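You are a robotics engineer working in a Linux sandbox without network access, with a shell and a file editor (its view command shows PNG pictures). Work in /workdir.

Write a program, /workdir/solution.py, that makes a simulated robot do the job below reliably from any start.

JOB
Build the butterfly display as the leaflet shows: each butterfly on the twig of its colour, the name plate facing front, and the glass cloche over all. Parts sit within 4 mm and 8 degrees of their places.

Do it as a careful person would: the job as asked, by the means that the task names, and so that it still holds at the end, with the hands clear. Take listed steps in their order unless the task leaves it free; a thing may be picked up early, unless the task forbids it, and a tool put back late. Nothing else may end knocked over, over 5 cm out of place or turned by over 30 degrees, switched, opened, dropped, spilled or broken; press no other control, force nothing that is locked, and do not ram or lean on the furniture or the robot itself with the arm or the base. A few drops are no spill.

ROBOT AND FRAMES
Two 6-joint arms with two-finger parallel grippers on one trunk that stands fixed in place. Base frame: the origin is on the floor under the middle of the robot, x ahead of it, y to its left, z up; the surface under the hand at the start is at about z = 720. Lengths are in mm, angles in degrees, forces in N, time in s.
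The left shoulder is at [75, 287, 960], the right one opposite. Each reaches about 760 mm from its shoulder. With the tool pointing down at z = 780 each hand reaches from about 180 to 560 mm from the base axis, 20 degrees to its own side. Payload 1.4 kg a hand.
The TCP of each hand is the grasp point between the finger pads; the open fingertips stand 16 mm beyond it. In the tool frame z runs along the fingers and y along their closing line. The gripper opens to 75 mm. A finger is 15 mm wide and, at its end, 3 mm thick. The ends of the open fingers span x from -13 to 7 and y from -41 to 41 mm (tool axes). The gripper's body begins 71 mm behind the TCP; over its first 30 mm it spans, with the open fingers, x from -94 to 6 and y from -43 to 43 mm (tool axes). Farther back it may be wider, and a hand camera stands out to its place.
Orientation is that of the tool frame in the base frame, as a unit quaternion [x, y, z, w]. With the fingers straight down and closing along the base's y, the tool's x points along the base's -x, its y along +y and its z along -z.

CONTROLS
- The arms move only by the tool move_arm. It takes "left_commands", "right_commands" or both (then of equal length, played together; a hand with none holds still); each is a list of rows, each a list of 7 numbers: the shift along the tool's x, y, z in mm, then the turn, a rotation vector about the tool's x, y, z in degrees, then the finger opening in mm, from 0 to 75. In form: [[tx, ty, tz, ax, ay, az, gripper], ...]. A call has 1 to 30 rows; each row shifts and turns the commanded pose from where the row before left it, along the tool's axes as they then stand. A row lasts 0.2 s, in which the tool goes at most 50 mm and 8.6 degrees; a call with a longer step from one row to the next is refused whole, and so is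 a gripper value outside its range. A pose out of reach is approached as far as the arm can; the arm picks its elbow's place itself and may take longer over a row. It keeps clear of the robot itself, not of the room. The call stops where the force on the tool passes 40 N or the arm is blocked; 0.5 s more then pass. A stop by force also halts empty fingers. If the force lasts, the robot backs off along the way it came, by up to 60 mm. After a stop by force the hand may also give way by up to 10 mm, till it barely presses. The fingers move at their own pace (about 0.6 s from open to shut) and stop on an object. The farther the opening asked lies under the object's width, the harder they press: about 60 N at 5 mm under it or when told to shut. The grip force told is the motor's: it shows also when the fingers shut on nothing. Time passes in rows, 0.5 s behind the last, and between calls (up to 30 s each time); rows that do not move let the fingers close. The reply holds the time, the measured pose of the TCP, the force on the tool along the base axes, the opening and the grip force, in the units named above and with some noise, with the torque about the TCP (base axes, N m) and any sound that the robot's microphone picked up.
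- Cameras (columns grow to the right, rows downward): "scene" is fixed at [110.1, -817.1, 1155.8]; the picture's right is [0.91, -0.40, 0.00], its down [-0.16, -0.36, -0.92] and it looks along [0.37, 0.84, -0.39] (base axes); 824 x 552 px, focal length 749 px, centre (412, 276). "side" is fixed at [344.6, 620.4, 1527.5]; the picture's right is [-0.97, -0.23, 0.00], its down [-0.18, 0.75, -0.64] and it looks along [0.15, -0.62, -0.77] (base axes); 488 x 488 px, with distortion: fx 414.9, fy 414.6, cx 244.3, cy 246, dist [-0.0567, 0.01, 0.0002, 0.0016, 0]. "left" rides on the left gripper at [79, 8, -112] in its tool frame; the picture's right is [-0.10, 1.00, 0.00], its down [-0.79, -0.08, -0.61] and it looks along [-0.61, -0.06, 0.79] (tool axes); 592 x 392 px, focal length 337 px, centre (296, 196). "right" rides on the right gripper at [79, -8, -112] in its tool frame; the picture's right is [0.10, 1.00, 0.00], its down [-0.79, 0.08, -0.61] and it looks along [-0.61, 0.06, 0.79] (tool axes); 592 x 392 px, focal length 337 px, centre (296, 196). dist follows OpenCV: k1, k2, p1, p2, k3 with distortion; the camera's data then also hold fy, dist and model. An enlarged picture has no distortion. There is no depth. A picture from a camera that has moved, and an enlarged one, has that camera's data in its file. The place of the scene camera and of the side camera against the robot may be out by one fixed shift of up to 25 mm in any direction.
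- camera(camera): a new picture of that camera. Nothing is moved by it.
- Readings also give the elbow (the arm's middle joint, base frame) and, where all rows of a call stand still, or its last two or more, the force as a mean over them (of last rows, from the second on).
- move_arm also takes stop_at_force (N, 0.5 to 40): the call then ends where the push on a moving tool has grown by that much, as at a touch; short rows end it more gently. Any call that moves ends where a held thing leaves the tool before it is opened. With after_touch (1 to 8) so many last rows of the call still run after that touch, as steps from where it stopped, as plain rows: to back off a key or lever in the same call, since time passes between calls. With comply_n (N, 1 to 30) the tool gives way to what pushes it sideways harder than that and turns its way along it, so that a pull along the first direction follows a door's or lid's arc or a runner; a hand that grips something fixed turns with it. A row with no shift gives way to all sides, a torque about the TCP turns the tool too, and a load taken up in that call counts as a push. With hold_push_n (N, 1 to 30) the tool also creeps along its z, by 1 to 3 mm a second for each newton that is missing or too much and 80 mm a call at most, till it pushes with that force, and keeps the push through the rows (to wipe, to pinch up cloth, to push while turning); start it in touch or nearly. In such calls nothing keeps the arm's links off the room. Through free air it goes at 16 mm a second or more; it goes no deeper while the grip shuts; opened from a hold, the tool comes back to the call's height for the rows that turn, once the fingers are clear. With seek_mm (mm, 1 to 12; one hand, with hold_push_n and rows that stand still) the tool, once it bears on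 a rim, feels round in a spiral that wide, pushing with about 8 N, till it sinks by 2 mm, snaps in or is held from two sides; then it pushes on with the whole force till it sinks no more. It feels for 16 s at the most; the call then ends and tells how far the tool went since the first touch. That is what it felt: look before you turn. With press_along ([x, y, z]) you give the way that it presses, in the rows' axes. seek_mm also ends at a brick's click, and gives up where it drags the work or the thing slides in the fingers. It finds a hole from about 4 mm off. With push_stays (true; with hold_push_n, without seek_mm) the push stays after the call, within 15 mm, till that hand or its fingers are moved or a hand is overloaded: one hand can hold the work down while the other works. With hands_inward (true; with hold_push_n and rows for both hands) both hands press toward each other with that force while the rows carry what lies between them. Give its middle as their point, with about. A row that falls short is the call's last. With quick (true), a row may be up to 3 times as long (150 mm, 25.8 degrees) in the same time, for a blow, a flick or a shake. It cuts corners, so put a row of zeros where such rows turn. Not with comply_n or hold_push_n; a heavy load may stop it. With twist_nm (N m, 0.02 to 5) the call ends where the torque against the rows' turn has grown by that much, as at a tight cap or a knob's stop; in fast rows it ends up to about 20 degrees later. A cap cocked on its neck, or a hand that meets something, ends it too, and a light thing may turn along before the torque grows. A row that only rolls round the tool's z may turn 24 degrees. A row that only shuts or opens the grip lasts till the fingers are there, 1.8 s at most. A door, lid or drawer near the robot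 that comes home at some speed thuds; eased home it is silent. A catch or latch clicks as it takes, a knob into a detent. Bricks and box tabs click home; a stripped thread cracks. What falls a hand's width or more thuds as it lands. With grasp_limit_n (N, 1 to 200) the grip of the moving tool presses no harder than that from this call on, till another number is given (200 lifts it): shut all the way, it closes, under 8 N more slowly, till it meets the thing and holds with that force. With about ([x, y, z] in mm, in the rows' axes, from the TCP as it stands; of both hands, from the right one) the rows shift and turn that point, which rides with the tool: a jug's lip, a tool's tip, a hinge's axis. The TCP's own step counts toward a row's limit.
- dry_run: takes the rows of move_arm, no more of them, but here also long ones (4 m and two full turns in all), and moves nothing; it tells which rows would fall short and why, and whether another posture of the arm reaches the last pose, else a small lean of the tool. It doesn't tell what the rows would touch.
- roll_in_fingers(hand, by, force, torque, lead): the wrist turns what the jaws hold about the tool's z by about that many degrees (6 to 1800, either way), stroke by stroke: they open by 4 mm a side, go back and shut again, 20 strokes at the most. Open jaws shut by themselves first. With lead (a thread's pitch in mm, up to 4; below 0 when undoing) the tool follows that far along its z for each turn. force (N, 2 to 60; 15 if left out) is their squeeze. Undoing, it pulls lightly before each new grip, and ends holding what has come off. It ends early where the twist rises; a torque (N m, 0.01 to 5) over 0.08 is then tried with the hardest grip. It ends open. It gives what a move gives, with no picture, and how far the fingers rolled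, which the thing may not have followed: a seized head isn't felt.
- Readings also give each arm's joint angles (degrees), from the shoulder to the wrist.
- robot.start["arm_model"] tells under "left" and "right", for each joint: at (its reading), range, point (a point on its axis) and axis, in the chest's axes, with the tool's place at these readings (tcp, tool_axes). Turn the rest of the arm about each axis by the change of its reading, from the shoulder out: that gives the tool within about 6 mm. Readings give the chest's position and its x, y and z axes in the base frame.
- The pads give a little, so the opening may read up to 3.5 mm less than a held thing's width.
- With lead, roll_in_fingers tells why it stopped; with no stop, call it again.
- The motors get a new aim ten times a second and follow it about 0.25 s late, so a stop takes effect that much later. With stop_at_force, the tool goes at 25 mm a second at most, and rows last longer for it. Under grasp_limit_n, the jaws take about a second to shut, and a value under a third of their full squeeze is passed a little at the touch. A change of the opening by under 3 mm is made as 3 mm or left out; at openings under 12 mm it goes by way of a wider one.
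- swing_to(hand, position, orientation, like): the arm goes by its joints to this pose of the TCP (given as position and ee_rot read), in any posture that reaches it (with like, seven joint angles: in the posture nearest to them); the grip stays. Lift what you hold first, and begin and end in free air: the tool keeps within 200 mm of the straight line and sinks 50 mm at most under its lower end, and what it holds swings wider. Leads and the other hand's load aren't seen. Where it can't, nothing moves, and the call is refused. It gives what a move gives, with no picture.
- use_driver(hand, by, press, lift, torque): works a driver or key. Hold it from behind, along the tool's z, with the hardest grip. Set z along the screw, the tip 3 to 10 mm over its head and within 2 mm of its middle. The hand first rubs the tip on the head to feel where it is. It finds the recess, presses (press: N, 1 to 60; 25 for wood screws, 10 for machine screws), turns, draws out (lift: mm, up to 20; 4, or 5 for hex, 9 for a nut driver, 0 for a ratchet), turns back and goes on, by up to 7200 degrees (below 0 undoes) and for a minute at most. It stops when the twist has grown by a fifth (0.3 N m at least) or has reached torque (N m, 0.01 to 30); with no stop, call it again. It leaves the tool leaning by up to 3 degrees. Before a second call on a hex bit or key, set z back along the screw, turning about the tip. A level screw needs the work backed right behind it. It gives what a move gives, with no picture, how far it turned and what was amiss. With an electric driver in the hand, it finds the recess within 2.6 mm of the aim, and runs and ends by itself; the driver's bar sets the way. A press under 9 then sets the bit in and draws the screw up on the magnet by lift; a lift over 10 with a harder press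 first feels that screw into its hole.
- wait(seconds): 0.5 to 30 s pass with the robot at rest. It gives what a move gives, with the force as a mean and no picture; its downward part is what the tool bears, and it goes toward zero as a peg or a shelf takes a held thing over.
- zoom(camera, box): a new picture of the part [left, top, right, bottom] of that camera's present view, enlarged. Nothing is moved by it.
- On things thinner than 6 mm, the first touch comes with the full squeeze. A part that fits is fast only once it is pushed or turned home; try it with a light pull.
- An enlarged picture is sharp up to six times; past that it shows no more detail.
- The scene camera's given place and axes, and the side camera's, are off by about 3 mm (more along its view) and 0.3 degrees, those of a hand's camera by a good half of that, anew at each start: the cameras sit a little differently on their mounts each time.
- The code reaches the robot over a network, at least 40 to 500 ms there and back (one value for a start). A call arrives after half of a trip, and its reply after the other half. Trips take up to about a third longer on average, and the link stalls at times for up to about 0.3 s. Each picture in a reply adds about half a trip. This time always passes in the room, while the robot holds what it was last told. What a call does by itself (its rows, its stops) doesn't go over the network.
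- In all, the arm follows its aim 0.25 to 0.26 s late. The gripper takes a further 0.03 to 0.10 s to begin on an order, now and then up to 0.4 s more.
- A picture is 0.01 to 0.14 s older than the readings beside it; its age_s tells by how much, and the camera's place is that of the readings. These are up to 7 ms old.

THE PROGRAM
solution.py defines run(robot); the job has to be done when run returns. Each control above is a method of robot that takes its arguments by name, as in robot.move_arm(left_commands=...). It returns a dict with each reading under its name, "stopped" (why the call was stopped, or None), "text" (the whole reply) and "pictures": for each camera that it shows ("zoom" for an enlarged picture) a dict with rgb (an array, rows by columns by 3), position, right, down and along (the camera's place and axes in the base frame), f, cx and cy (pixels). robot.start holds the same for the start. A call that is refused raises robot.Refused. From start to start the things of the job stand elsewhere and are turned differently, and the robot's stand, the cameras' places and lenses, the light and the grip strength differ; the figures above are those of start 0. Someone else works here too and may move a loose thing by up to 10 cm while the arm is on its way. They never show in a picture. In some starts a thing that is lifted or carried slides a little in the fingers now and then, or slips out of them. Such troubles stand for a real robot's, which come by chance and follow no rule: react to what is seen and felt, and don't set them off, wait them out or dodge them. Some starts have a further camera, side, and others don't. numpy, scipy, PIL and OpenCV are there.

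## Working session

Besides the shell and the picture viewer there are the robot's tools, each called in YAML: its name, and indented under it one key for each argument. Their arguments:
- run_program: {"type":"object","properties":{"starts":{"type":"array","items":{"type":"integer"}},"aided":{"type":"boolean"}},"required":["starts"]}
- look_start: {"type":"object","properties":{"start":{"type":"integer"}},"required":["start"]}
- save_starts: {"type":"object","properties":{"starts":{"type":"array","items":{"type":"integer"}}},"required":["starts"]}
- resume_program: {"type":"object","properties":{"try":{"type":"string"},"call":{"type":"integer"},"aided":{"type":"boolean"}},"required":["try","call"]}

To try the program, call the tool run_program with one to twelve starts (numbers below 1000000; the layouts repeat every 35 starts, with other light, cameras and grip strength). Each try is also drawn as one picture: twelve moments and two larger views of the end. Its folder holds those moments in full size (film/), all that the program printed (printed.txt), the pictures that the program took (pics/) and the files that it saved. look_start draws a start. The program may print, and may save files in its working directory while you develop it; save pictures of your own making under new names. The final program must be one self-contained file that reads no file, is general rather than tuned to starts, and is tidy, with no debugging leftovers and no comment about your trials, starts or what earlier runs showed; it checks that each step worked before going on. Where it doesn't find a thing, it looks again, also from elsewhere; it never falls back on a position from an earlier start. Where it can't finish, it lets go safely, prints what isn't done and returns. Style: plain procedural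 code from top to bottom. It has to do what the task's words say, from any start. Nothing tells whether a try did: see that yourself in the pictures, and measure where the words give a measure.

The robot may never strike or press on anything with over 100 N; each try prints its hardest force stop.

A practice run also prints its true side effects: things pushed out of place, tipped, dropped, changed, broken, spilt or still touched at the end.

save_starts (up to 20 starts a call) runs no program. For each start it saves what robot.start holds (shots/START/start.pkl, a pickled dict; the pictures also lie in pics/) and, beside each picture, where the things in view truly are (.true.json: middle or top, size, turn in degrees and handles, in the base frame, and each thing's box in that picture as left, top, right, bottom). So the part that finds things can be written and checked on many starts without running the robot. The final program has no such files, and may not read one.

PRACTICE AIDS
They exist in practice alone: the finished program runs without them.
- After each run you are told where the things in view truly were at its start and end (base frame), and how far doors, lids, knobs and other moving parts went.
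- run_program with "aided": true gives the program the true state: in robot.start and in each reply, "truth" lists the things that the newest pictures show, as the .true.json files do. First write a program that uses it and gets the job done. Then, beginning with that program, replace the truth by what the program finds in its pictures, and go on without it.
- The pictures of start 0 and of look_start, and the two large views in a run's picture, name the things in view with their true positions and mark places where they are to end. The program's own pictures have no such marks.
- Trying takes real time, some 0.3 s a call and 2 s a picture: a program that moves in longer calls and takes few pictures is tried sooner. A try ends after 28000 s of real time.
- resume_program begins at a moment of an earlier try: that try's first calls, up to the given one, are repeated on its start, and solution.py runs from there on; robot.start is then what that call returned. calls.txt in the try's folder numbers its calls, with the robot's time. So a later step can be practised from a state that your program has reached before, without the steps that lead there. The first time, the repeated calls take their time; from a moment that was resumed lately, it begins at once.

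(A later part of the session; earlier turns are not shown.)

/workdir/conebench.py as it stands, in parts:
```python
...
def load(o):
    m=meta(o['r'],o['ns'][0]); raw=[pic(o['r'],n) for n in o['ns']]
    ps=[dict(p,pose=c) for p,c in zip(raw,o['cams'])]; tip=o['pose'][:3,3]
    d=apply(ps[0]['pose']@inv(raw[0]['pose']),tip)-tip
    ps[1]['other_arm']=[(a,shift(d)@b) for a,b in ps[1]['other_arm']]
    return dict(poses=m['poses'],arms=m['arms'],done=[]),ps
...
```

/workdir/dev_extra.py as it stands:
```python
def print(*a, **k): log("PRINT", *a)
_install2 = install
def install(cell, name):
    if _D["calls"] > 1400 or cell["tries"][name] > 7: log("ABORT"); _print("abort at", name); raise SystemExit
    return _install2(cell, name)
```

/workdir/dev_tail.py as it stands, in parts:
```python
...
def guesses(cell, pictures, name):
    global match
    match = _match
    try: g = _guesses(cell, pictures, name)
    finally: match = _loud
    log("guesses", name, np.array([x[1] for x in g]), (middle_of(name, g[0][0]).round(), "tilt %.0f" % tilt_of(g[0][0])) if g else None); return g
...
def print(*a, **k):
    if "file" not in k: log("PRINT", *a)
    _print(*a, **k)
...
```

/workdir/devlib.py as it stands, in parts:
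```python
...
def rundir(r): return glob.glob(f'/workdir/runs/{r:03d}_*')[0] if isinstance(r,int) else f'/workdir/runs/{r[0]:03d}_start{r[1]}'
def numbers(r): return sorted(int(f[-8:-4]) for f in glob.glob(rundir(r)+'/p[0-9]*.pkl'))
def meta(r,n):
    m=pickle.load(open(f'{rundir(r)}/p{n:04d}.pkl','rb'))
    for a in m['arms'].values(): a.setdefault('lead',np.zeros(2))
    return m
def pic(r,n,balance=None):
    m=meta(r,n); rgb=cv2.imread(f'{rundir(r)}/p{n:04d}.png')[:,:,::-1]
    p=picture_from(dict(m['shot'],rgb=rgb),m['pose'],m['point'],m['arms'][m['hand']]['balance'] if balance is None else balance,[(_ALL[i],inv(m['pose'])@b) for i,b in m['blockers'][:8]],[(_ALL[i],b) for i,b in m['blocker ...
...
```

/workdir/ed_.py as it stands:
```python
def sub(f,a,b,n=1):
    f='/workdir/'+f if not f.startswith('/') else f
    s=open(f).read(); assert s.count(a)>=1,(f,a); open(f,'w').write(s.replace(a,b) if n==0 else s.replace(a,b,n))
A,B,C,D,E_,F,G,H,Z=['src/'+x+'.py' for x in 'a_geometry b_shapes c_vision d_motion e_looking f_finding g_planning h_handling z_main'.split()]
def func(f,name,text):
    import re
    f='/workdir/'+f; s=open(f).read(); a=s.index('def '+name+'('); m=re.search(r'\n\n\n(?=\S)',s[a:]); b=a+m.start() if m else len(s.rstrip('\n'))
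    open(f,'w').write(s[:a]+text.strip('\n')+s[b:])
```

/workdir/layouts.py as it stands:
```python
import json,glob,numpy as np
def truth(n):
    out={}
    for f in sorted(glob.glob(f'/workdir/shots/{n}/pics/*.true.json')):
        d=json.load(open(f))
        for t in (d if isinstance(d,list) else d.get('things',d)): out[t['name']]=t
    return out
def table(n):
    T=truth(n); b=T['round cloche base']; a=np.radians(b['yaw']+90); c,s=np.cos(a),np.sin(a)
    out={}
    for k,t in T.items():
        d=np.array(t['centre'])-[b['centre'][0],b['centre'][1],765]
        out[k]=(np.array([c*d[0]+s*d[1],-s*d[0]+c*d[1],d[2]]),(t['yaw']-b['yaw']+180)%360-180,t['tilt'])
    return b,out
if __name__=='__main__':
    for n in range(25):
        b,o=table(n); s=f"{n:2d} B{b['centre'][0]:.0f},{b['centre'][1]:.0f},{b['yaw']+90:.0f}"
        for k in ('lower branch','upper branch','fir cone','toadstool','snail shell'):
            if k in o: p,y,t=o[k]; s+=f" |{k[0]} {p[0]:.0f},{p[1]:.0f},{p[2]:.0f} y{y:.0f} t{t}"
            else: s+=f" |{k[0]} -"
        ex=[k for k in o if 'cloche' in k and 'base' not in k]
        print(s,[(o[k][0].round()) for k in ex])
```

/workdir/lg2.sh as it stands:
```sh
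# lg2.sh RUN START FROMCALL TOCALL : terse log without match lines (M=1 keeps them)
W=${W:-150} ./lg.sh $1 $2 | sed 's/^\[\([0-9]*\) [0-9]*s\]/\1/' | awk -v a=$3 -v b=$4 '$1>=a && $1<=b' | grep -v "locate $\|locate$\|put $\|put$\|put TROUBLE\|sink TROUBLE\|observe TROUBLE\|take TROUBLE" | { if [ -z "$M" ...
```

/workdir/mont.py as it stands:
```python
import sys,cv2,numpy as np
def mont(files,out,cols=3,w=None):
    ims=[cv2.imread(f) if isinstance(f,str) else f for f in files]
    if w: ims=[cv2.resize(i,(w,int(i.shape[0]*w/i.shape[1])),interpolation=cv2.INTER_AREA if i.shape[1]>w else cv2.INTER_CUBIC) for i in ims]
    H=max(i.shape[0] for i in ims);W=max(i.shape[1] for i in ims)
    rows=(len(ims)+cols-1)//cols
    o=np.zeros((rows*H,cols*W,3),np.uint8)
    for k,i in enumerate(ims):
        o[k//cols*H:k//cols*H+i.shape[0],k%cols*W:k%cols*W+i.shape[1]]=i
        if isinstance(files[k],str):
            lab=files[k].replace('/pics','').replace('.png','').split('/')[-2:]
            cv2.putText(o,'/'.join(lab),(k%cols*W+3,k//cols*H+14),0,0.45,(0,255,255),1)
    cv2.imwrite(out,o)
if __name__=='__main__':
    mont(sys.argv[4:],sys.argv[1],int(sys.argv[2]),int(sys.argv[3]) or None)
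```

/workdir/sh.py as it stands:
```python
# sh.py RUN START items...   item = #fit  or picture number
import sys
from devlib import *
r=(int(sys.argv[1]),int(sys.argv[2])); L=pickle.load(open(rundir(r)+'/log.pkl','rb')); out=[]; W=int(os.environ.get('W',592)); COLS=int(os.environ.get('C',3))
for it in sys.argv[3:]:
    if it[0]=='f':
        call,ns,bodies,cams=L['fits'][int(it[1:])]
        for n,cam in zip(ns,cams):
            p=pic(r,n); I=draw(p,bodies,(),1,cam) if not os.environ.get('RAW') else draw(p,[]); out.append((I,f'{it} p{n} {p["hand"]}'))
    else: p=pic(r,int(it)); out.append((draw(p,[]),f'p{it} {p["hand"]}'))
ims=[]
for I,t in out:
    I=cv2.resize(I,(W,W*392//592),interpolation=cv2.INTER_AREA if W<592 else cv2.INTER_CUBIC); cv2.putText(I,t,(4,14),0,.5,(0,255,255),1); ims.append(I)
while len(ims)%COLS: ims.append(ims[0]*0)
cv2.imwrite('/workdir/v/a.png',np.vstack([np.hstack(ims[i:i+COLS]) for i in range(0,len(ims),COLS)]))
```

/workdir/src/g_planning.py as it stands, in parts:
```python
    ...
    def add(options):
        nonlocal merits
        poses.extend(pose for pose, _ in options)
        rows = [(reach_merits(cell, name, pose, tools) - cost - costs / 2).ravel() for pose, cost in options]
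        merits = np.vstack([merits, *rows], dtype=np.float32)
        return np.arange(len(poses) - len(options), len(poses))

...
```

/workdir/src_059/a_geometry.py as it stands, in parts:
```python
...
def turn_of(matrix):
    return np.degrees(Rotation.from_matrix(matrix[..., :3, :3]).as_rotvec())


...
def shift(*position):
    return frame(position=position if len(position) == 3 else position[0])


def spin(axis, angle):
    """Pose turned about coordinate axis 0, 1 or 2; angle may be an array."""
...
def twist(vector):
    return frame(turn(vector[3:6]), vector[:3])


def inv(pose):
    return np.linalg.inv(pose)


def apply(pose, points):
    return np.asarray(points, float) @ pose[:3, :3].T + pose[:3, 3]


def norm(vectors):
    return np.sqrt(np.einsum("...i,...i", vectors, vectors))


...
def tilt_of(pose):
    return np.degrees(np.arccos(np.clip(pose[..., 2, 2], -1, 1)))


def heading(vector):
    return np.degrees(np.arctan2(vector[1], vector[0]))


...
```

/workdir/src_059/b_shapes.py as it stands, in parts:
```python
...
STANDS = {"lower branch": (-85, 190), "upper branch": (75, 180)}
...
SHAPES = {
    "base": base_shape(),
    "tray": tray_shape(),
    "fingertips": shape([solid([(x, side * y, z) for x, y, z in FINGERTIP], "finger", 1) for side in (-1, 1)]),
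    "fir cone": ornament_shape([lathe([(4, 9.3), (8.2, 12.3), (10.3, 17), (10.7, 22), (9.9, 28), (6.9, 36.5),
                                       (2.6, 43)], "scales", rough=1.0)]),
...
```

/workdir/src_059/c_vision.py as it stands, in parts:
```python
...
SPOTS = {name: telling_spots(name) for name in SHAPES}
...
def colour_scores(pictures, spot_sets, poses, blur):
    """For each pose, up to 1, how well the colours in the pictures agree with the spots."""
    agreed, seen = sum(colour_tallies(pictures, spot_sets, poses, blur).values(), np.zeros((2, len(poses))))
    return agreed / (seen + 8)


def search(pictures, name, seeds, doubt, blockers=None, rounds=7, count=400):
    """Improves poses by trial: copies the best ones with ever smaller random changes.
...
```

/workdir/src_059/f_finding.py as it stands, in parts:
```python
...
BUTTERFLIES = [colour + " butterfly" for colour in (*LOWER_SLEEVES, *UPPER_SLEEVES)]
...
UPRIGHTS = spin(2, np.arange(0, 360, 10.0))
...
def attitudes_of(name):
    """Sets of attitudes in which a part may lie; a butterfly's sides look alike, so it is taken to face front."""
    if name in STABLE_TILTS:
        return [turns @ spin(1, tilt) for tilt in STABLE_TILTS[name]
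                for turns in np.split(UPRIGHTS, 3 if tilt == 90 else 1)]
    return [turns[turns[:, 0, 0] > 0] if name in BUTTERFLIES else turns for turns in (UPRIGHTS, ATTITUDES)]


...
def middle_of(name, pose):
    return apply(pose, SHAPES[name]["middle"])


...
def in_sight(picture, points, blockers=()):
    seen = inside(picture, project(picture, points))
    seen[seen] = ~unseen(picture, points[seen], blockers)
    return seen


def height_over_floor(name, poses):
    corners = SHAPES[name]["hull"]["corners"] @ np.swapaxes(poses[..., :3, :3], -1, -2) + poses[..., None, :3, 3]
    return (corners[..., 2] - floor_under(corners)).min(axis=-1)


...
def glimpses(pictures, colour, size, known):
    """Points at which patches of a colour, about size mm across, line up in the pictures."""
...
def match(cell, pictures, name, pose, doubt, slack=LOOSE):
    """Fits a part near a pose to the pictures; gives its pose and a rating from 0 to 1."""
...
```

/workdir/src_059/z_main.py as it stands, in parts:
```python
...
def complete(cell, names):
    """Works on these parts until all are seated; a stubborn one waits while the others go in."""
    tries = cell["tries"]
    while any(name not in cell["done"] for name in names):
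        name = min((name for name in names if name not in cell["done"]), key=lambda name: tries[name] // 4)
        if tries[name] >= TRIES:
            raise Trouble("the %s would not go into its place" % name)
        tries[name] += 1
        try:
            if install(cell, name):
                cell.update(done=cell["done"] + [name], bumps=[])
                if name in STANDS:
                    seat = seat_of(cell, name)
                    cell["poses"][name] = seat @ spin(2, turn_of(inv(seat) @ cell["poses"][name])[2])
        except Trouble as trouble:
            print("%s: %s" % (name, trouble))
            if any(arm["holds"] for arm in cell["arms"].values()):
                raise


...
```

View /workdir/v/a.png

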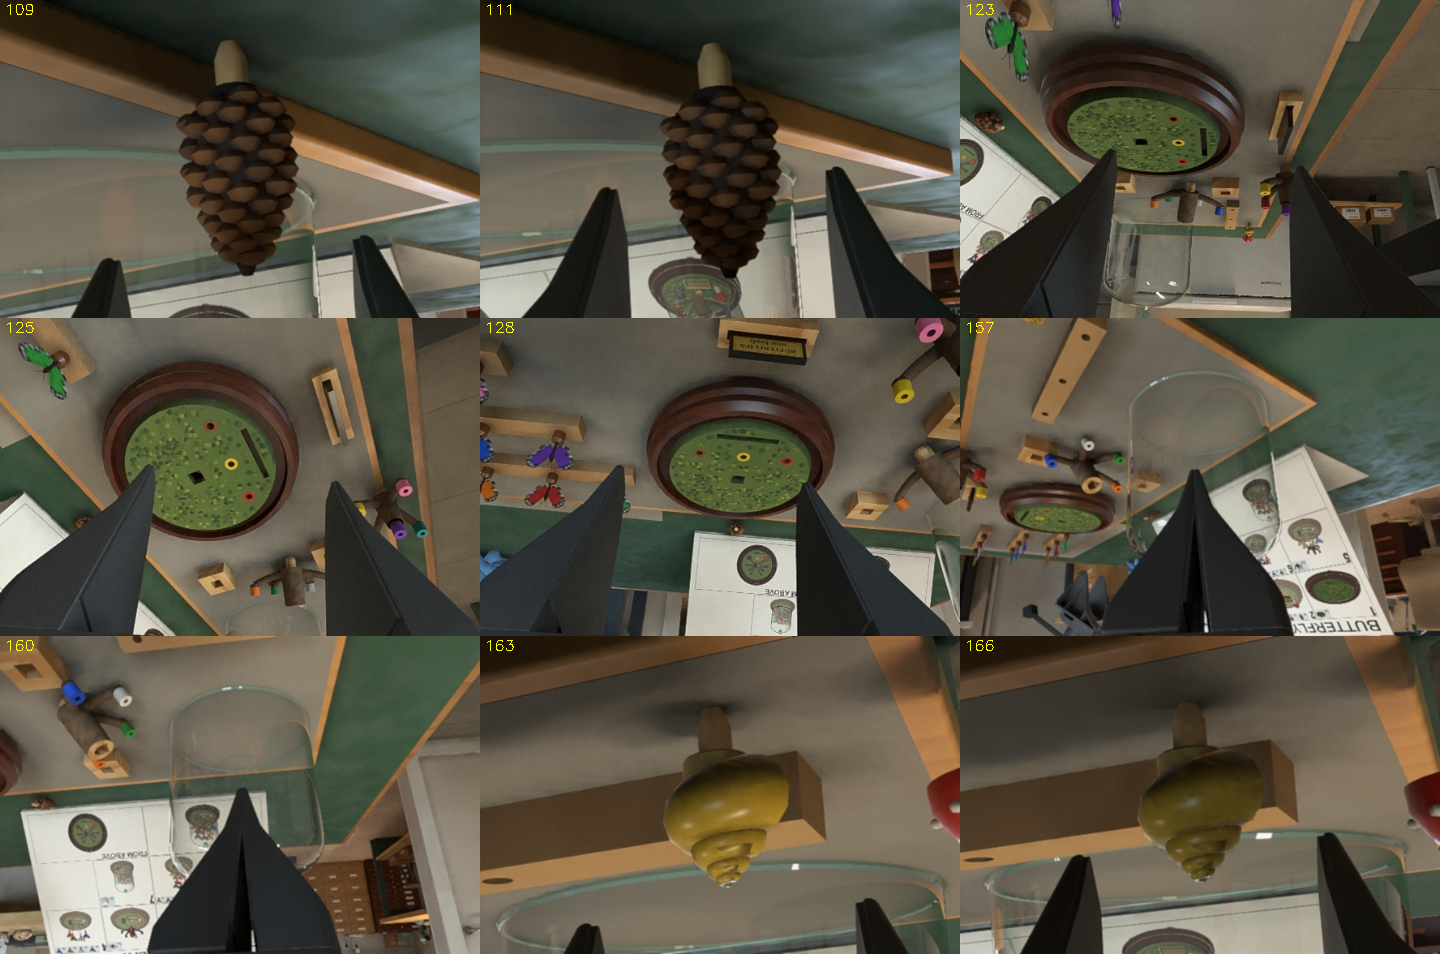

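```bash
cd /workdir && cat > solution.py <<'E'
import cv2
def run(robot):
    print({k:v for k,v in robot.start.items() if k.startswith('left')})
    r=robot.camera(camera='left'); cv2.imwrite('held.png',r['pictures']['left']['rgb'][:,:,::-1])
    r=robot.zoom(camera='left',box=[216,130,376,236]); cv2.imwrite('held2.png',r['pictures']['zoom']['rgb'][:,:,::-1])
E
```

```text
(no output)
```

resume_program:
  try: "059_start27"
  call: 95

```text
start 27: the program ran to its end; ended at 186 s after 2 calls; force stops 0; side effects: flutter cone is still touched; picture: runs/060_start27/film.png
truly, at the start (base frame, mm): round cloche base middle [532.0, -50.0, 747.0], turned -89.0 degrees; lower branch middle [504.0, 167.0, 748.0], turned -16.0 degrees; blue butterfly middle [516.0, -310.0, 763.0], turned -89.0 degrees; orange butterfly middle [592.0, -339.0, 763.0], turned -89.0 degrees; white butterfly middle [442.0, -356.0, 763.0], turned -89.0 degrees; green butterfly middle [589.0, -189.0, 763.0], turned -89.0 degrees; upper branch middle [368.0, 75.0, 764.0], turned 99.0 degrees; yellow butterfly middle [443.0, -431.0, 763.0], turned -89.0 degrees; red butterfly middle [590.0, -264.0, 763.0], turned -89.0 degrees; pink butterfly middle [441.0, -281.0, 763.0], turned -89.0 degrees; teal butterfly middle [518.0, -385.0, 763.0], turned -89.0 degrees; purple butterfly middle [515.0, -235.0, 763.0], turned -89.0 degrees; snail shell middle [384.0, 360.0, 744.0], turned 91.0 degrees; toadstool middle [381.0, 408.0, 741.0], turned 16.0 degrees; fir cone middle [528.0, 409.0, 742.0], turned -10.0 degrees; butterfly name plate middle [392.0, -52.0, 748.0], turned -89.0 degrees
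truly, at the end (base frame, mm): round cloche base middle [532.0, -50.0, 747.0], turned -89.0 degrees; lower branch middle [504.0, 167.0, 748.0], turned -16.0 degrees; blue butterfly middle [516.0, -310.0, 763.0], turned -89.0 degrees; orange butterfly middle [592.0, -339.0, 763.0], turned -89.0 degrees; white butterfly middle [442.0, -356.0, 763.0], turned -89.0 degrees; green butterfly middle [589.0, -189.0, 763.0], turned -89.0 degrees; upper branch middle [368.0, 75.0, 764.0], turned 99.0 degrees; yellow butterfly middle [443.0, -431.0, 763.0], turned -89.0 degrees; red butterfly middle [590.0, -264.0, 763.0], turned -89.0 degrees; pink butterfly middle [441.0, -281.0, 763.0], turned -89.0 degrees; teal butterfly middle [518.0, -385.0, 763.0], turned -89.0 degrees; purple butterfly middle [515.0, -235.0, 763.0], turned -89.0 degrees; snail shell middle [384.0, 360.0, 744.0], turned 91.0 degrees; toadstool middle [381.0, 408.0, 741.0], turned 16.0 degrees; fir cone middle [527.0, 409.0, 775.0], turned -11.0 degrees; butterfly name plate middle [392.0, -52.0, 748.0], turned -89.0 degrees
{'left_position': [522.3, 411.0, 779.5], 'left_ee_rot': [0.223, 0.882, -0.138, 0.392], 'left_contact_force': [0.5, -0.5, -1.1], 'left_mean force': [1.34, 0.5, -2.88], 'left_moment': [-0.01, -0.03, -0.01], 'left_width': 19.4, 'left_gripper_force': 34.7, 'left_joint angles': [-23.6, 41.8, 0.0, 105.2, 1.2, 50.6, -40.3], 'left_elbow': [239.0, 378.1, 1156.9], "left joints allow a turn about the tool's z of": [70.0, -160.0]}
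```

```bash
cd /workdir && python3 build.py final && python3 - <<'E'
import cv2,numpy as np
d='runs/060_start27/'
cv2.imwrite('v/a.png',np.hstack([cv2.imread(d+'held.png'),cv2.imread(d+'held2.png')]))
E
```

```text
2441 lines
```

View /workdir/v/a.png

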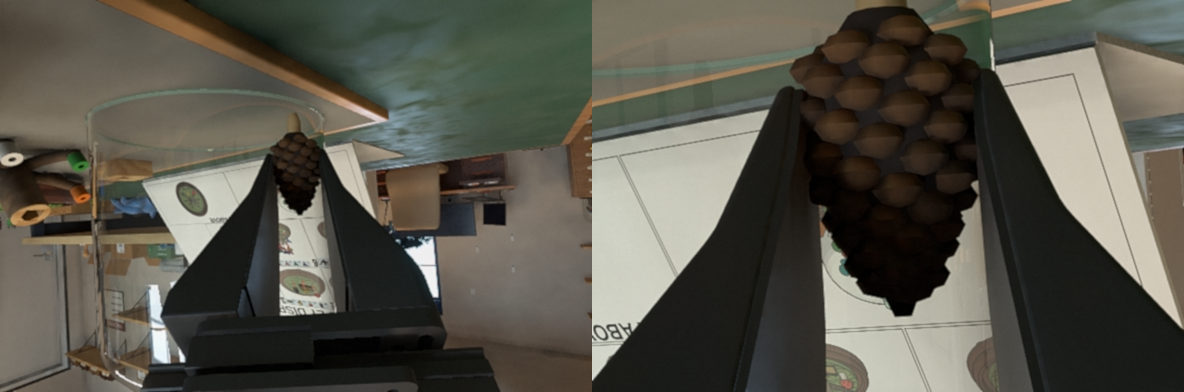

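```bash
cd /workdir && python3 build.py until=snail; sed -n 60,100p dev_tail.py | cut -c1-200; cat mvs.py
```

```text
2546 lines
_trace("observe", lambda r, cell, arm, host, place: "off %s drift %s" % (_show(inv(cell["poses"][host] @ place) @ r[0]).round(1), r[1].round(1)))
_trace("follow_base", lambda r, cell, pictures: "%s fit %s s%.2f" % (_show(cell["poses"]["base"]).round(1), _show(_D["last"][-1]["pose"]).round(1), _D["last"][-1]["support"]))
_guesses, _loud = guesses, match
def guesses(cell, pictures, name):
    global match
    match = _match
    try: g = _guesses(cell, pictures, name)
    finally: match = _loud
    log("guesses", name, np.array([x[1] for x in g]), (middle_of(name, g[0][0]).round(), "tilt %.0f" % tilt_of(g[0][0])) if g else None); return g
def _grip_text(T):
    y = heading(T[:, 1]) - 90; d = spin(2, -y) @ T
    return "%s y%.0f p%.0f" % ((T @ [0, 0, 14, 1])[:3].round().astype(int), wrap(y), np.degrees(np.arctan2(d[0, 2], -d[2, 2])))
_trace("plan", lambda m, cell, name, *a, **k: m and "%s merit %.0f %s %s %s" % (name, 0, m["hand"], _grip_text(m["tool"]), "" if m["final"] else "STOP HANDOVER" if m["end"] is None else "STOP %s" % _s
_trace("plan_hand_over", lambda r, cell, giver: "%s w%.0f %s at %s" % (r[1]["hand"], r[1]["width"], _grip_text(r[1]["tool"]), _show(r[0]).round()))
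_trace("take", lambda r, cell, name, move: "width %.1f" % cell["arms"][move["hand"]]["width"])
_trace("sink", lambda r, cell, arm, host, place, entry: "%s" % (held_pose(arm)[:3, 3] - (cell["poses"][host] @ place)[:3, 3]).round(1))
_trace("is_seated", lambda r, cell, name: "%s %s %s" % (name, r, _show(inv(seat_of(cell, name)) @ cell["poses"][name]).round(1)))
for _n in ("put", "locate", "set_down", "review", "straighten"): _trace(_n, lambda r, *a, **k: "")
_install = install
def install(cell, name):
    _pk.dump({k: v for k, v in cell.items() if k != "robot"}, open("cp%04d.pkl" % _D["calls"], "wb")); log("=====", name)
    return _install(cell, name)
_print = _bi.print
def print(*a, **k):
    if "file" not in k: log("PRINT", *a)
    _print(*a, **k)
_trace("calibrate", lambda r, cell, arm: (r, arm["hand"], arm["offsets"], arm["lead"], _show(arm["mount"]), _show(inv(arm["lens"]) @ arm["camera"])))
_new_arm = new_arm
_send = send
def send(cell, *a, **k):
    _D["cell"] = cell
    return _send(cell, *a, **k)
exec(open("/workdir/dev_extra.py").read())
_run = run
def run(robot):
    try: _run(_Proxy(robot))
    except SystemExit: pass
    except Exception: log(_tb.format_exc()); print(_tb.format_exc().strip().split("\n")[-1])
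    finally:
        _pk.dump({k: _D.get(k) for k in ("fits", "moves")}, open("log.pkl", "wb"))
        print("calls", _D["calls"], "robot time %.0f" % _D["time"], "real %.0f" % (_tm.time() - _D["t0"]), "cpu %.0f" % _tm.process_time(), "rss", __import__("resource").getrusage(0).ru_maxrss // 1024
# mvs.py RUN START from to : tool readings per move
exec(open('/workdir/devlib.py').read())
r=tuple(map(int,sys.argv[1:3])); a,b=map(int,sys.argv[3:5])
L=pickle.load(open(rundir(r)+'/log.pkl','rb')); ns=numbers(r); m=meta(r,[n for n in ns if n<=a][-1])
for call,h,k,rep,cmd in L['moves']:
    if a<=call<=b:
        arm=m['arms'][h]; j=joints_for(h,reading_of(rep,h)); jc=joints_for(h,cmd); T=true_tool(arm,j); Tc=true_tool(arm,jc)
        print(call,h[0],len(k[h+'_commands']),'cmd',Tc[:3,3].round(1),'at',T[:3,3].round(1),'z',T[:3,2].round(2),'lag',(jc-j).round(1),'j',j.round().astype(int),'F',np.round(rep[h+'_contact_force']).astype(int),'w',rep[h+'_width'],rep['stopped'] or '')
```

run_program:
  starts: [27]

```text
start 27: the program ran to its end; ended at 244 s after 137 calls; force stops 0; side effects: none; picture: runs/061_start27/film.png
truly, at the start (base frame, mm): round cloche base middle [532.0, -50.0, 747.0], turned -89.0 degrees; lower branch middle [504.0, 167.0, 748.0], turned -16.0 degrees; blue butterfly middle [516.0, -310.0, 763.0], turned -89.0 degrees; orange butterfly middle [592.0, -339.0, 763.0], turned -89.0 degrees; white butterfly middle [442.0, -356.0, 763.0], turned -89.0 degrees; green butterfly middle [589.0, -189.0, 763.0], turned -89.0 degrees; upper branch middle [368.0, 75.0, 764.0], turned 99.0 degrees; yellow butterfly middle [443.0, -431.0, 763.0], turned -89.0 degrees; red butterfly middle [590.0, -264.0, 763.0], turned -89.0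 degrees; pink butterfly middle [441.0, -281.0, 763.0], turned -89.0 degrees; teal butterfly middle [518.0, -385.0, 763.0], turned -89.0 degrees; purple butterfly middle [515.0, -235.0, 763.0], turned -89.0 degrees; snail shell middle [384.0, 360.0, 744.0], turned 91.0 degrees; toadstool middle [381.0, 408.0, 741.0], turned 16.0 degrees; fir cone middle [528.0, 409.0, 742.0], turned -10.0 degrees; butterfly name plate middle [392.0, -52.0, 748.0], turned -89.0 degrees
truly, at the end (base frame, mm): round cloche base middle [532.0, -50.0, 747.0], turned -89.0 degrees; lower branch middle [504.0, 167.0, 748.0], turned -16.0 degrees; blue butterfly middle [516.0, -310.0, 763.0], turned -89.0 degrees; orange butterfly middle [592.0, -339.0, 763.0], turned -89.0 degrees; white butterfly middle [442.0, -356.0, 763.0], turned -89.0 degrees; green butterfly middle [589.0, -189.0, 763.0], turned -89.0 degrees; upper branch middle [368.0, 75.0, 764.0], turned 99.0 degrees; yellow butterfly middle [443.0, -431.0, 763.0], turned -89.0 degrees; red butterfly middle [590.0, -264.0, 763.0], turned -89.0 degrees; pink butterfly middle [441.0, -281.0, 763.0], turned -89.0 degrees; teal butterfly middle [518.0, -385.0, 763.0], turned -89.0 degrees; purple butterfly middle [515.0, -235.0, 763.0], turned -89.0 degrees; snail shell middle [384.0, 360.0, 744.0], turned 91.0 degrees; toadstool middle [381.0, 408.0, 741.0], turned 16.0 degrees; fir cone middle [499.0, -94.0, 779.0], turned 34.0 degrees; butterfly name plate middle [392.0, -52.0, 748.0], turned -89.0 degrees
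abort at snail
```

```bash
cd /workdir && python3 build.py final; export OMP_NUM_THREADS=1; W=170 ./lg2.sh 61 27 75 140 | cut -c1-170; python3 mvs.py 61 27 90 100 | cut -c1-200; sed -n 86,100p runs/061_start27/calls.txt | tr '\n' ';'
```

```text
2441 lines
75 guesses lower branch [0.29 0.28 0.27 0.26 0.26 0.26 0.25 0.24 0.23 0.23 0.22 0.22 0.22 0.21 0.18] (([-22., 227., -6.]), 'tilt 11')
75 guesses upper branch [0.83 0.83 0.83 0.19 0.18] (([-161., 127., -2.]), 'tilt 1')
75 guesses name plate [0.91] (([-140., 0., -18.]), 'tilt 0')
75 guesses green [0.73 0.1 0.09 0.09 0.08] (([55., -140., -4.]), 'tilt 1')
75 guesses white [0.79 0.18 0.17 0.16 0.15] (([-95., -306., -3.]), 'tilt 0')
75 guesses orange [0.67 0.66 0.66 0.66 0.55 0.46 0.45 0.39 0.34 0.31 0.27 0.09 0.09 0.09 0.09] (([55., -290., -4.]), 'tilt 0')
75 guesses blue [0.71 0.1 0.09 0.09 0.09] (([-20., -260., -4.]), 'tilt 0')
75 guesses purple [0.77 0.12 0.1 0.09 0.09] (([-20., -185., -4.]), 'tilt 0')
75 guesses teal [0.71 0.12 0.1 0.1 0.09] (([-20., -336., -4.]), 'tilt 0')
75 guesses pink [0.81 0.14 0.1 0.09 0.09] (([-95., -230., -3.]), 'tilt 0')
75 guesses red [0.68 0.67 0.67 0.67 0.66 0.35 0.32 0.31 0.3 0.28 0.24 0.14 0.1 0.09 0.09] (([56., -215., -4.]), 'tilt 0')
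75 guesses yellow [0.73 0.12 0.1 0.09 0.09] (([-95., -381., -3.]), 'tilt 1')
75 guesses toadstool [0.79 0.78 0.78 0.5 0.49] (([-142., 460., -26.]), 'tilt 3')
75 guesses snail [0.81 0.71 0.69 0.68 0.65] (([-140., 413., -21.]), 'tilt 11')
75 guesses fir cone [0.83 0.83 0.61 0.66 0.52] (([4., 459., -24.]), 'tilt 3')
75 ===== fir cone
81 is_seated fir cone False [38.6 502.4 -37.7 0. 0. -170.]
85 plan fir cone merit 0 left [-1 2 21] y130 p50
88 glance #3 [88] fir cone d[-0.1 -0.3 0.3]
91 glance #4 [91] fir cone d[-0.2 -0.2 -0.1]
91 is_seated fir cone False [38.1 501.8 -37.5 -0.4 -0.3 -170.]
97 take width 19.6
108 #5 base s0.95 tilt 0.0 yaw 0.0
108 fit_held #6 s0.72 d[0.7 -0.1 0.1 -1.1 -0.2 -3.1]
108 off [-0. 1.5 21.7 -1.2 0.1 -3.2]
115 #7 base s0.92 tilt 0.0 yaw 0.0
115 fit_held #8 s0.70 d[-0.2 0.1 -0.5 -0.1 -0.8 -0.2]
115 off [-0.6 0.2 12.2 -0.1 -1.1 -0.1]
127 #9 base s0.85 tilt 0.0 yaw 0.0
127 fit_held #10 s0.55 d[-0. 0. -0.1 -0.5 -1. -0.5]
127 off [0.1 -0.8 1.6 -0.7 -1.1 -0.5]
132 #11 base s0.88 tilt 0.0 yaw 0.0
132 fit_held #12 s0.57 d[-0.1 0.3 -0.6 0.4 -0.1 -0.1]
132 off [0.2 0.8 -1.2 0.2 -0.2 -0.2]
132 sink [0.6 -0.4 -0.1]
137 #13 base s0.90 tilt 0.0 yaw 0.0
137 is_seated fir cone True [0.9 -0.8 -0.2 1.1 -1. -129.5]
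137 ABORT
137 PRINT calls 137 robot time 243 real 291 cpu 73 rss 512
90 l 3 cmd [-12.5 473.1  -5.9] at [-13.7 473.5  -4.2] z [ 0.59 -0.49 -0.64] lag [-0.2  0.4 -0.4  0.   0.2  0. ] j [ 27  47 101   8 -45  52] F [1 1 0] w 34.9 
92 l 4 cmd [ -5.1 465.6 -14.2] at [ -6.1 466.4 -10.4] z [ 0.59 -0.49 -0.64] lag [-0.2  0.8 -0.8  0.4  0.1  0.1] j [ 25  48 100   6 -44  51] F [-2  0  1] w 34.9 
93 l 3 cmd [ -0.9 461.9 -20. ] at [ -3.  460.7 -17.7] z [ 0.59 -0.5  -0.64] lag [-0.   0.7 -1.1  0.6  0.2  0.1] j [ 24  49 100   5 -44  50] F [1 0 1] w 34.9 
94 l 3 cmd [ -0.8 464.1 -18.8] at [ -2.4 461.9 -17.2] z [ 0.59 -0.49 -0.64] lag [ 0.1  0.8 -1.5  1.5  0.   0.6] j [ 25  49 100   5 -44  50] F [-1  0  1] w 34.9 
95 l 3 cmd [ -0.5 465.9 -17.6] at [ -0.8 464.  -15.4] z [ 0.59 -0.49 -0.64] lag [ 0.2  0.7 -1.1  1.2 -0.1  0.4] j [ 25  49  99   5 -44  50] F [-1 -1  0] w 34.9 
96 l 3 cmd [ -2.6 465.7 -18.4] at [ -2.5 463.9 -16.2] z [ 0.58 -0.49 -0.64] lag [ 0.2  0.5 -0.5  0.3 -0.2  0.3] j [ 25  49  99   6 -44  50] F [-2 -2  2] w 34.9 
97 l 2 cmd [ -2.6 465.7 -18.4] at [ -2.  464.  -16.1] z [ 0.58 -0.5  -0.64] lag [ 0.2  0.4 -0.3  0.2  0.2 -0.2] j [ 25  49  99   6 -44  51] F [ 0 -1  1] w 19.6 
98 l 5 cmd [ -1.2 466.2   1.6] at [ -2.6 463.9  -1.6] z [ 0.58 -0.5  -0.64] lag [ 0.1 -0.3 -0.5  0.6  0.2  0. ] j [ 25  47  99   8 -44  50] F [ 0  0 -2] w 19.6 
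99 l 4 cmd [  0.7 466.6  23.3] at [ -1.2 464.8  21. ] z [ 0.58 -0.5  -0.64] lag [ 0.1 -0.2 -0.1 -0.2  0.   0.3] j [ 25  44  98  12 -44  50] F [ 0  0 -2] w 19.6 
100 l 30 cmd [-42.9 -44.4  48.1] at [-44.1 -47.1  67.2] z [ 0.78 -0.01 -0.63] lag [ 0.3  2.1  0.1 -1.4 -0.1  0.3] j [-49  55  68  21  35 -40] F [ 1 -1  0] w 19.6 
86 172.3 s move_arm;87 173.7 s move_arm;88 173.9 s zoom;89 176.4 s move_arm;90 177.8 s move_arm;91 178.1 s zoom;92 180.2 s move_arm;93 181.6 s move_arm;94 183.0 s move_arm;95 184.3 s move_arm;96 185.8 s move_arm;97 188.0 s move_arm;98 189.8 s move_arm;99 191.4 s move_arm;100 198.7 s move_arm;
```

```bash
cd /workdir && export OMP_NUM_THREADS=1; python3 - <<'E'
import glob,re
n=0
for f in sorted(glob.glob('runs/04[3-9]_*/log.txt')+glob.glob('runs/0[56]*/log.txt')):
    L=open(f).read().split('=====')[0]
    g=re.findall(r'guesses ([a-z ]+) \[([^\]]*)\]',L)
    if len(g)<15: continue
    n+=1
    bad=[(a,b.split()[:1]) for a,b in g if not b.split() or float(b.split()[0])<0.5]
    if bad: print(f[5:18],bad)
print(n)
E
ls runs/059_start27/film | tr '\n' ' '; W=420 C=4 python3 sh.py 61 27 $(python3 -c "
import glob
print(*[int(f[-8:-4]) for f in sorted(glob.glob('runs/061_start27/p0*.png')) if int(f[-8:-4])<=75][-14:-6])")
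```

```text
061_start27/l [('lower branch', ['0.29'])]
49
00_0s.png 01_25s.png 02_49s.png 03_71s.png 04_96s.png 05_152s.png 06_191s.png 07_244s.png 08_302s.png 09_374s.png 10_463s.png 11_552s.png 
```

View /workdir/v/a.png

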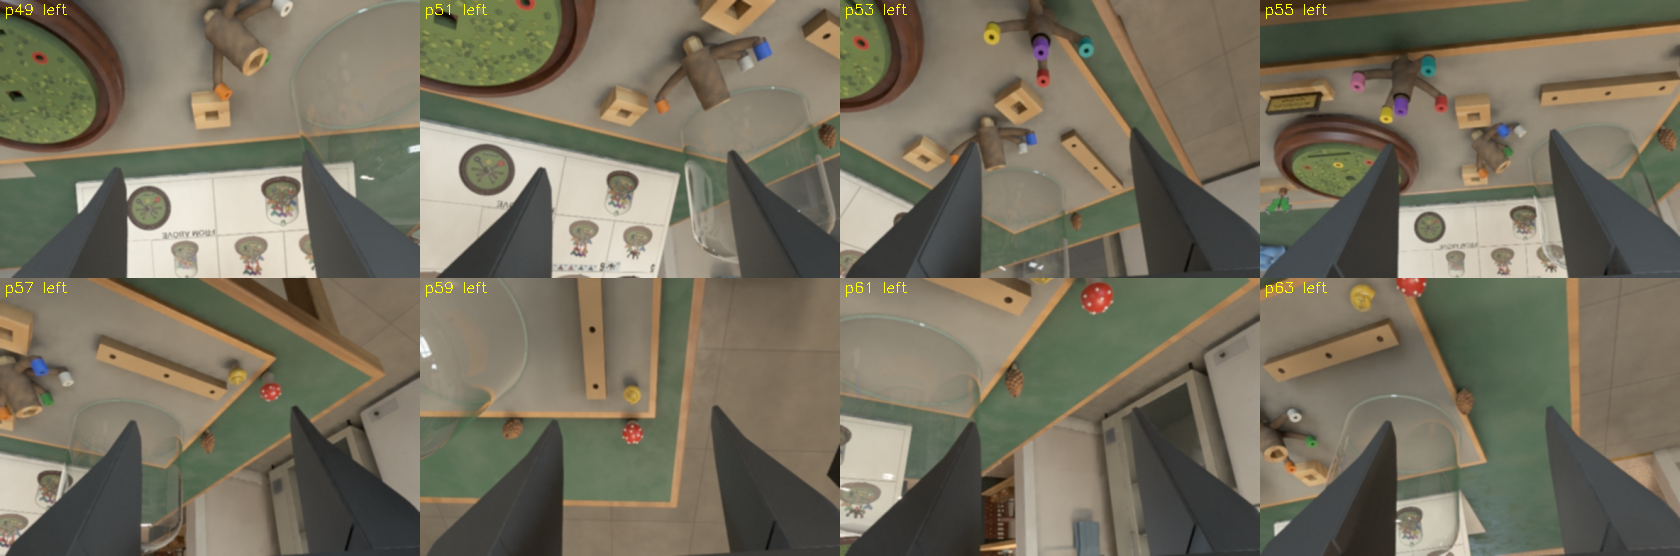

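```bash
cd /workdir && export OMP_NUM_THREADS=1; cat stock.py | head -40; cat > t8.py <<'E'
from devlib import *
import devlib
r=(61,27); ns=[n for n in numbers(r) if n<=75][-14:]; P=[pic(r,n) for n in ns]; m=meta(r,75)
cell=dict(poses=dict(m['poses']),arms=m['arms'],done=[]); print(cell['poses'].keys())
name='lower branch'
known={k:v for k,v in cell['poses'].items() if k!='cloche'}
for c in ('green','blue','orange','white'): print(c,np.round(glimpses(P,c,12.2,known)).tolist())
for s in range(5):
    devlib.RANDOM=np.random.default_rng(s); t=time.time()
    g=devlib.guesses(cell,P,name); print(np.round([x[1] for x in g[:4]],2),middle_of(name,g[0][0]).round(),tilt_of(g[0][0]).round(),'%.1f'%(time.time()-t))
E
python3 t8.py
```

```text
# replays the survey of a run: how far each scattered part's best guess lies from the truth
exec(open('/workdir/devlib.py').read())
import layouts
for a in sys.argv[1:]:
    r=tuple(map(int,a.split('/'))); f=sorted(glob.glob(rundir(r)+'/cp*.pkl'))[0]; last=int(f[-8:-4]); cell=pickle.load(open(f,'rb'))
    P=[pic(r,n) for n in [n for n in numbers(r) if n<=last][-14:]]; T=layouts.table(r[1]%35)[1]; out=[]; t0=time.time()
    for name in (*STANDS,*RINGS): cell['poses'].pop(name,None)
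    bf={n:cell['poses'].pop(n) for n in BUTTERFLIES+['name plate'] if n in cell['poses']}
    for name in (*STANDS,'toadstool','snail','fir cone'):
        if name=='toadstool': cell['poses'].update(bf)
        g=guesses(cell,P,name); p,y,t=T[name+' shell'*(name=='snail')]
        if g and g[0][1]>LIKELY: cell['poses'][name]=g[0][0]
        wrong=[x for q,x in g if norm(middle_of(name,q)-p)>25]
        out.append('%s %s'%(name[:4],'r%.2f d%.0f dt%.0f w%.2f'%(g[0][1],norm(middle_of(name,g[0][0])-p),tilt_of(g[0][0])-t,max(wrong+[0])) if g else 'NONE'))
    print(a,' | '.join(out),'%.0fs'%(time.time()-t0),flush=True)
dict_keys(['base', 'tray', 'cloche'])
green [[50.0, -146.0, 12.0], [62.0, -133.0, 6.0], [64.0, -146.0, 4.0], [46.0, -135.0, 14.0], [7.0, -109.0, 36.0], [76.0, -149.0, -2.0], [-3.0, -102.0, 42.0]]
blue [[-74.0, 225.0, -2.0], [-20.0, -252.0, 10.0], [-20.0, -270.0, 10.0], [-82.0, 217.0, 4.0], [-35.0, -268.0, 20.0], [1.0, -272.0, -4.0], [-33.0, -251.0, 18.0]]
orange [[24.0, 194.0, -2.0], [54.0, -282.0, 10.0], [55.0, -300.0, 10.0], [79.0, -304.0, -2.0], [43.0, -280.0, 16.0], [35.0, -296.0, 20.0], [35.0, 195.0, -8.0]]
white [[-43.0, 247.0, -20.0], [-97.0, -294.0, 14.0], [245.0, 70.0, -2.0], [-96.0, -319.0, 20.0], [-107.0, -294.0, 24.0], [-36.0, 250.0, -30.0], [135.0, 378.0, -40.0]]
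[0.28 0.28 0.28 0.27] [-20. 228.  -7.] 11.0 9.3
[0.29 0.28 0.27 0.27] [  25. -298.   15.] 167.0 9.5
[0.29 0.28 0.28 0.26] [  28. -301.   13.] 171.0 9.3
[0.29 0.28 0.27 0.26] [-20. 228.  -7.] 11.0 9.2
[0.75 0.28 0.25 0.24] [-23. 218. -19.] 35.0 6.4
```

```bash
cd /workdir && export OMP_NUM_THREADS=1; cat >> t8.py <<'E'
right=g[0][0]; print('up in part frame',right[2,:3].round(2), 'height',height_over_floor(name,right))
for c in ('blue','orange'):
    point=glimpses(P,c,12.2,known)[0]
    corners = np.concatenate([piece["corners"] for piece in SHAPES[name]["pieces"] if piece["colour"] == c]); key=(corners.min(0)+corners.max(0))/2
    print(c,point.round(),apply(right,key).round())
    views = [p for p in P if in_sight(p, point[None])[0]]; views = sorted(views, key=lambda view: norm(view["pose"][:3, 3] - point))[:4]
    sc=lambda q,b:colour_scores(views,[SPOTS[name]]*4,q[None],b)[0].round(2)
    print('right',sc(right,2),sc(right,.7))
    for turns in attitudes_of(name):
        seeds=shift(point)@turns@shift(-key); h=height_over_floor(name,seeds); seeds=seeds[(h>-8)&(h<20)]
        if len(seeds):
          for k in range(3):
            pose,score=search(views,name,seeds,(2,8),rounds=5,count=160); print(len(seeds),'score %.2f'%score,'off',norm(turn_of(inv(right)@pose)).round(),norm(middle_of(name,pose)-middle_of(name,right)).round(),'h',height_over_floor(name,pose).round(),'match %.2f'%match(cell,views,name,pose,(2,6))[1])
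E
sed -i 's/for s in range(5)/for s in (4,)/' t8.py; python3 t8.py | tail -16; python3 - <<'E'
from devlib import *
seen={}
for d in sorted(glob.glob('runs/0[345]*_start*')):
    f=sorted(glob.glob(d+'/cp*.pkl'))
    s=int(d.split('start')[1].split('_')[0])%35
    if f and s not in seen and int(f[0][-8:-4])<100:
        c=pickle.load(open(f[0],'rb')); seen[s]=[(int(tilt_of(c['poses'][n])),int(heading(-c['poses'][n][2,:2]))) if n in c['poses'] else None for n in STANDS]
print([(s,[x if x and x[0]>6 else 0 for x in v]) for s,v in sorted(seen.items())])
E
```

```text
blue [-74. 225.  -2.] [-76. 225.  -2.]
right 0.71 0.75
36 score 0.60 off 44.0 14.0 h -6.0 match 0.29
36 score 0.62 off 44.0 16.0 h -5.0 match 0.28
36 score 0.61 off 45.0 16.0 h -5.0 match 0.28
236 score 0.61 off 173.0 29.0 h -5.0 match 0.24
236 score 0.61 off 176.0 28.0 h -6.0 match 0.23
236 score 0.61 off 173.0 29.0 h -4.0 match 0.23
orange [ 24. 194.  -2.] [ 24. 195.  -2.]
right 0.73 0.77
36 score 0.60 off 43.0 14.0 h -6.0 match 0.27
36 score 0.60 off 45.0 16.0 h -6.0 match 0.27
36 score 0.61 off 50.0 16.0 h -6.0 match 0.26
252 score 0.59 off 179.0 31.0 h -2.0 match 0.25
252 score 0.59 off 160.0 30.0 h -2.0 match 0.23
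252 score 0.58 off 161.0 32.0 h 1.0 match 0.23
[(0, [0, 0]), (1, [(35, 0), 0]), (2, [0, 0]), (3, [0, 0]), (4, [0, 0]), (5, [0, 0]), (6, [(35, 57), 0]), (7, [0, 0]), (8, [(52, -10), 0]), (9, [0, 0]), (10, [(35, 56), 0]), (11, [(43, -14), 0]), (12, [(35, 61), 0]), (13, [(32, 37), (49, -102)]), (14, [0, 0]), (15, [(34, -56), 0]), (16, [0, 0]), (17, [(33, -11), 0]), (18, [(92, 179), 0]), (19, [0, 0]), (20, [0, 0]), (21, [(47, 0), (46, 95)]), (22, [(33, 17), 0]), (23, [(92, -172), 0]), (24, [(37, -2), (58, 0)])]
```

```bash
cd /workdir && export OMP_NUM_THREADS=1; cat > t9.py <<'E'
from devlib import *
import devlib
from multiprocessing import Pool
J=[];seen=set()
for d in sorted(glob.glob('runs/0[3456]*_start*'))[::-1]:
    f=sorted(glob.glob(d+'/cp*.pkl')); st=int(d.split('start')[1].split('_')[0]); s=st%35
    if f and s not in seen and int(f[0][-8:-4])<100 and s in (1,6,8,10,11,12,13,15,17,18,21,22,23,24,27) and glob.glob(d+'/p*.png'):
        seen.add(s); J+=[((int(d[5:8]),st),int(f[0][-8:-4]),n) for n in STANDS if n[0]=='l' or s in (13,21,24)]
old=attitudes_of
def grid(name): return [UPRIGHTS]+[(UPRIGHTS[::2, None] @ spin(1, tilt) @ UPRIGHTS[::2]).reshape(-1, 4, 4) for tilt in (35, 55, 90, 140)]
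def work(j):
    r,last,name=j; P=[pic(r,n) for n in [n for n in numbers(r) if n<=last][-14:]]; m=meta(r,last); out=''
    cell=dict(poses=dict(m['poses']),arms=m['arms'],done=[])
    for f in (old,grid):
        devlib.attitudes_of=f; t=time.time(); v=[]
        for s in range(3):
            devlib.RANDOM=np.random.default_rng(s); v.append(devlib.guesses(cell,P,name)[0][1])
        out+=' %s %.0fs'%(np.round(v,2),(time.time()-t)/3)
    print(r[1]%35,name[:5],out,flush=True)
with Pool(2) as P: P.map(work,J,1)
E
time python3 t9.py
```

```text
21 lower  [0.7  0.75 0.75] 3s [0.76 0.77 0.77] 4s
21 upper  [0.81 0.81 0.81] 4s [0.81 0.81 0.82] 5s
27 lower  [0.28 0.29 0.29] 10s [0.75 0.75 0.75] 11s
18 lower  [0.81 0.81 0.81] 3s [0.81 0.81 0.81] 5s
8 lower  [0.79 0.79 0.78] 2s [0.81 0.81 0.8 ] 4s
6 lower  [0.82 0.82 0.82] 3s [0.82 0.82 0.82] 5s
24 lower  [0.79 0.8  0.79] 5s [0.74 0.75 0.75] 4s
24 upper  [0.85 0.85 0.85] 3s [0.85 0.85 0.85] 4s
15 lower  [0.81 0.81 0.81] 3s [0.82 0.82 0.81] 5s
1 lower  [0.77 0.77 0.78] 3s [0.78 0.77 0.77] 5s
13 lower  [0.81 0.81 0.81] 3s [0.81 0.81 0.82] 5s
13 upper  [0.74 0.75 0.76] 3s [0.76 0.76 0.76] 5s
12 lower  [0.78 0.78 0.78] 2s [0.78 0.78 0.79] 4s
23 lower  [0.73 0.73 0.73] 3s [0.73 0.73 0.72] 6s
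11 lower  [0.65 0.66 0.66] 8s [0.66 0.67 0.66] 14s
17 lower  [0.79 0.79 0.79] 3s [0.79 0.79 0.79] 5s
22 lower  [0.8  0.8  0.81] 8s [0.81 0.8  0.81] 9s
10 lower  [0.82 0.82 0.82] 4s [0.82 0.82 0.82] 6s
real	4m45.423s
user	8m55.590s
sys	0m0.536s
```

```bash
cd /workdir && python3 - <<'E'
from ed_ import *
sub(F,'''    return [turns[turns[:, 0, 0] > 0] if name in BUTTERFLIES''','''    if name in STANDS:
        return [UPRIGHTS] + [np.concatenate(UPRIGHTS[::2, None] @ spin(1, tilt) @ UPRIGHTS[::2])
                             for tilt in (35, 55, 90, 140)]
    return [turns[turns[:, 0, 0] > 0] if name in BUTTERFLIES''')
import cv2,numpy as np
d='runs/059_start27/film/'
ims=[cv2.imread(d+f) for f in ('04_96s.png','06_191s.png','11_552s.png')]
print(ims[0].shape)
ims=[cv2.resize(I[160:360,300:560],None,fx=2.2,fy=2.2,interpolation=cv2.INTER_CUBIC) for I in ims]
cv2.imwrite('v/a.png',np.hstack(ims))
E
```

```text
(400, 640, 3)
```

View /workdir/v/a.png

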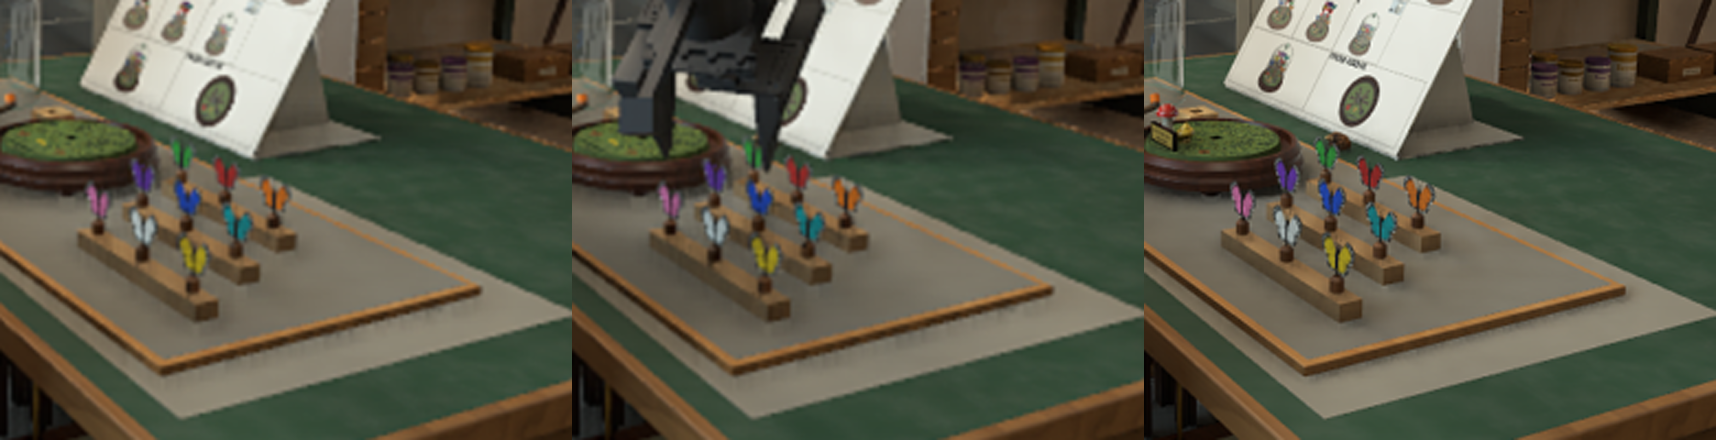

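```bash
cd /workdir && cat > solution.py <<'E'
def run(robot):
    print([l for l in robot.start['text'].split('\n') if not l.startswith(('right','chest'))])
E
export OMP_NUM_THREADS=1; python3 - <<'E'
from devlib import *
r=(61,27); L=pickle.load(open(rundir(r)+'/log.pkl','rb')); m=meta(r,91); arm=m['arms']['left']
prev=[x for x in L['moves'] if x[0]==99][0][4]; rows=[x for x in L['moves'] if x[0]==100][0][2]['left_commands']
o=[]
for row in rows: prev=prev@twist(np.array(row[:6])); o.append((arm['mount']@prev)[:3,3].round().astype(int).tolist())
print(o[::2])
E
```

```text
[[1, 456, 48], [9, 459, 99], [5, 457, 184], [-8, 452, 242], [-2, 436, 240], [12, 386, 238], [26, 300, 240], [26, 214, 250], [13, 130, 264], [-15, 50, 283], [-57, -23, 305], [-66, -36, 310], [-61, -42, 280], [-50, -53, 198], [-48, -54, 114]]
```

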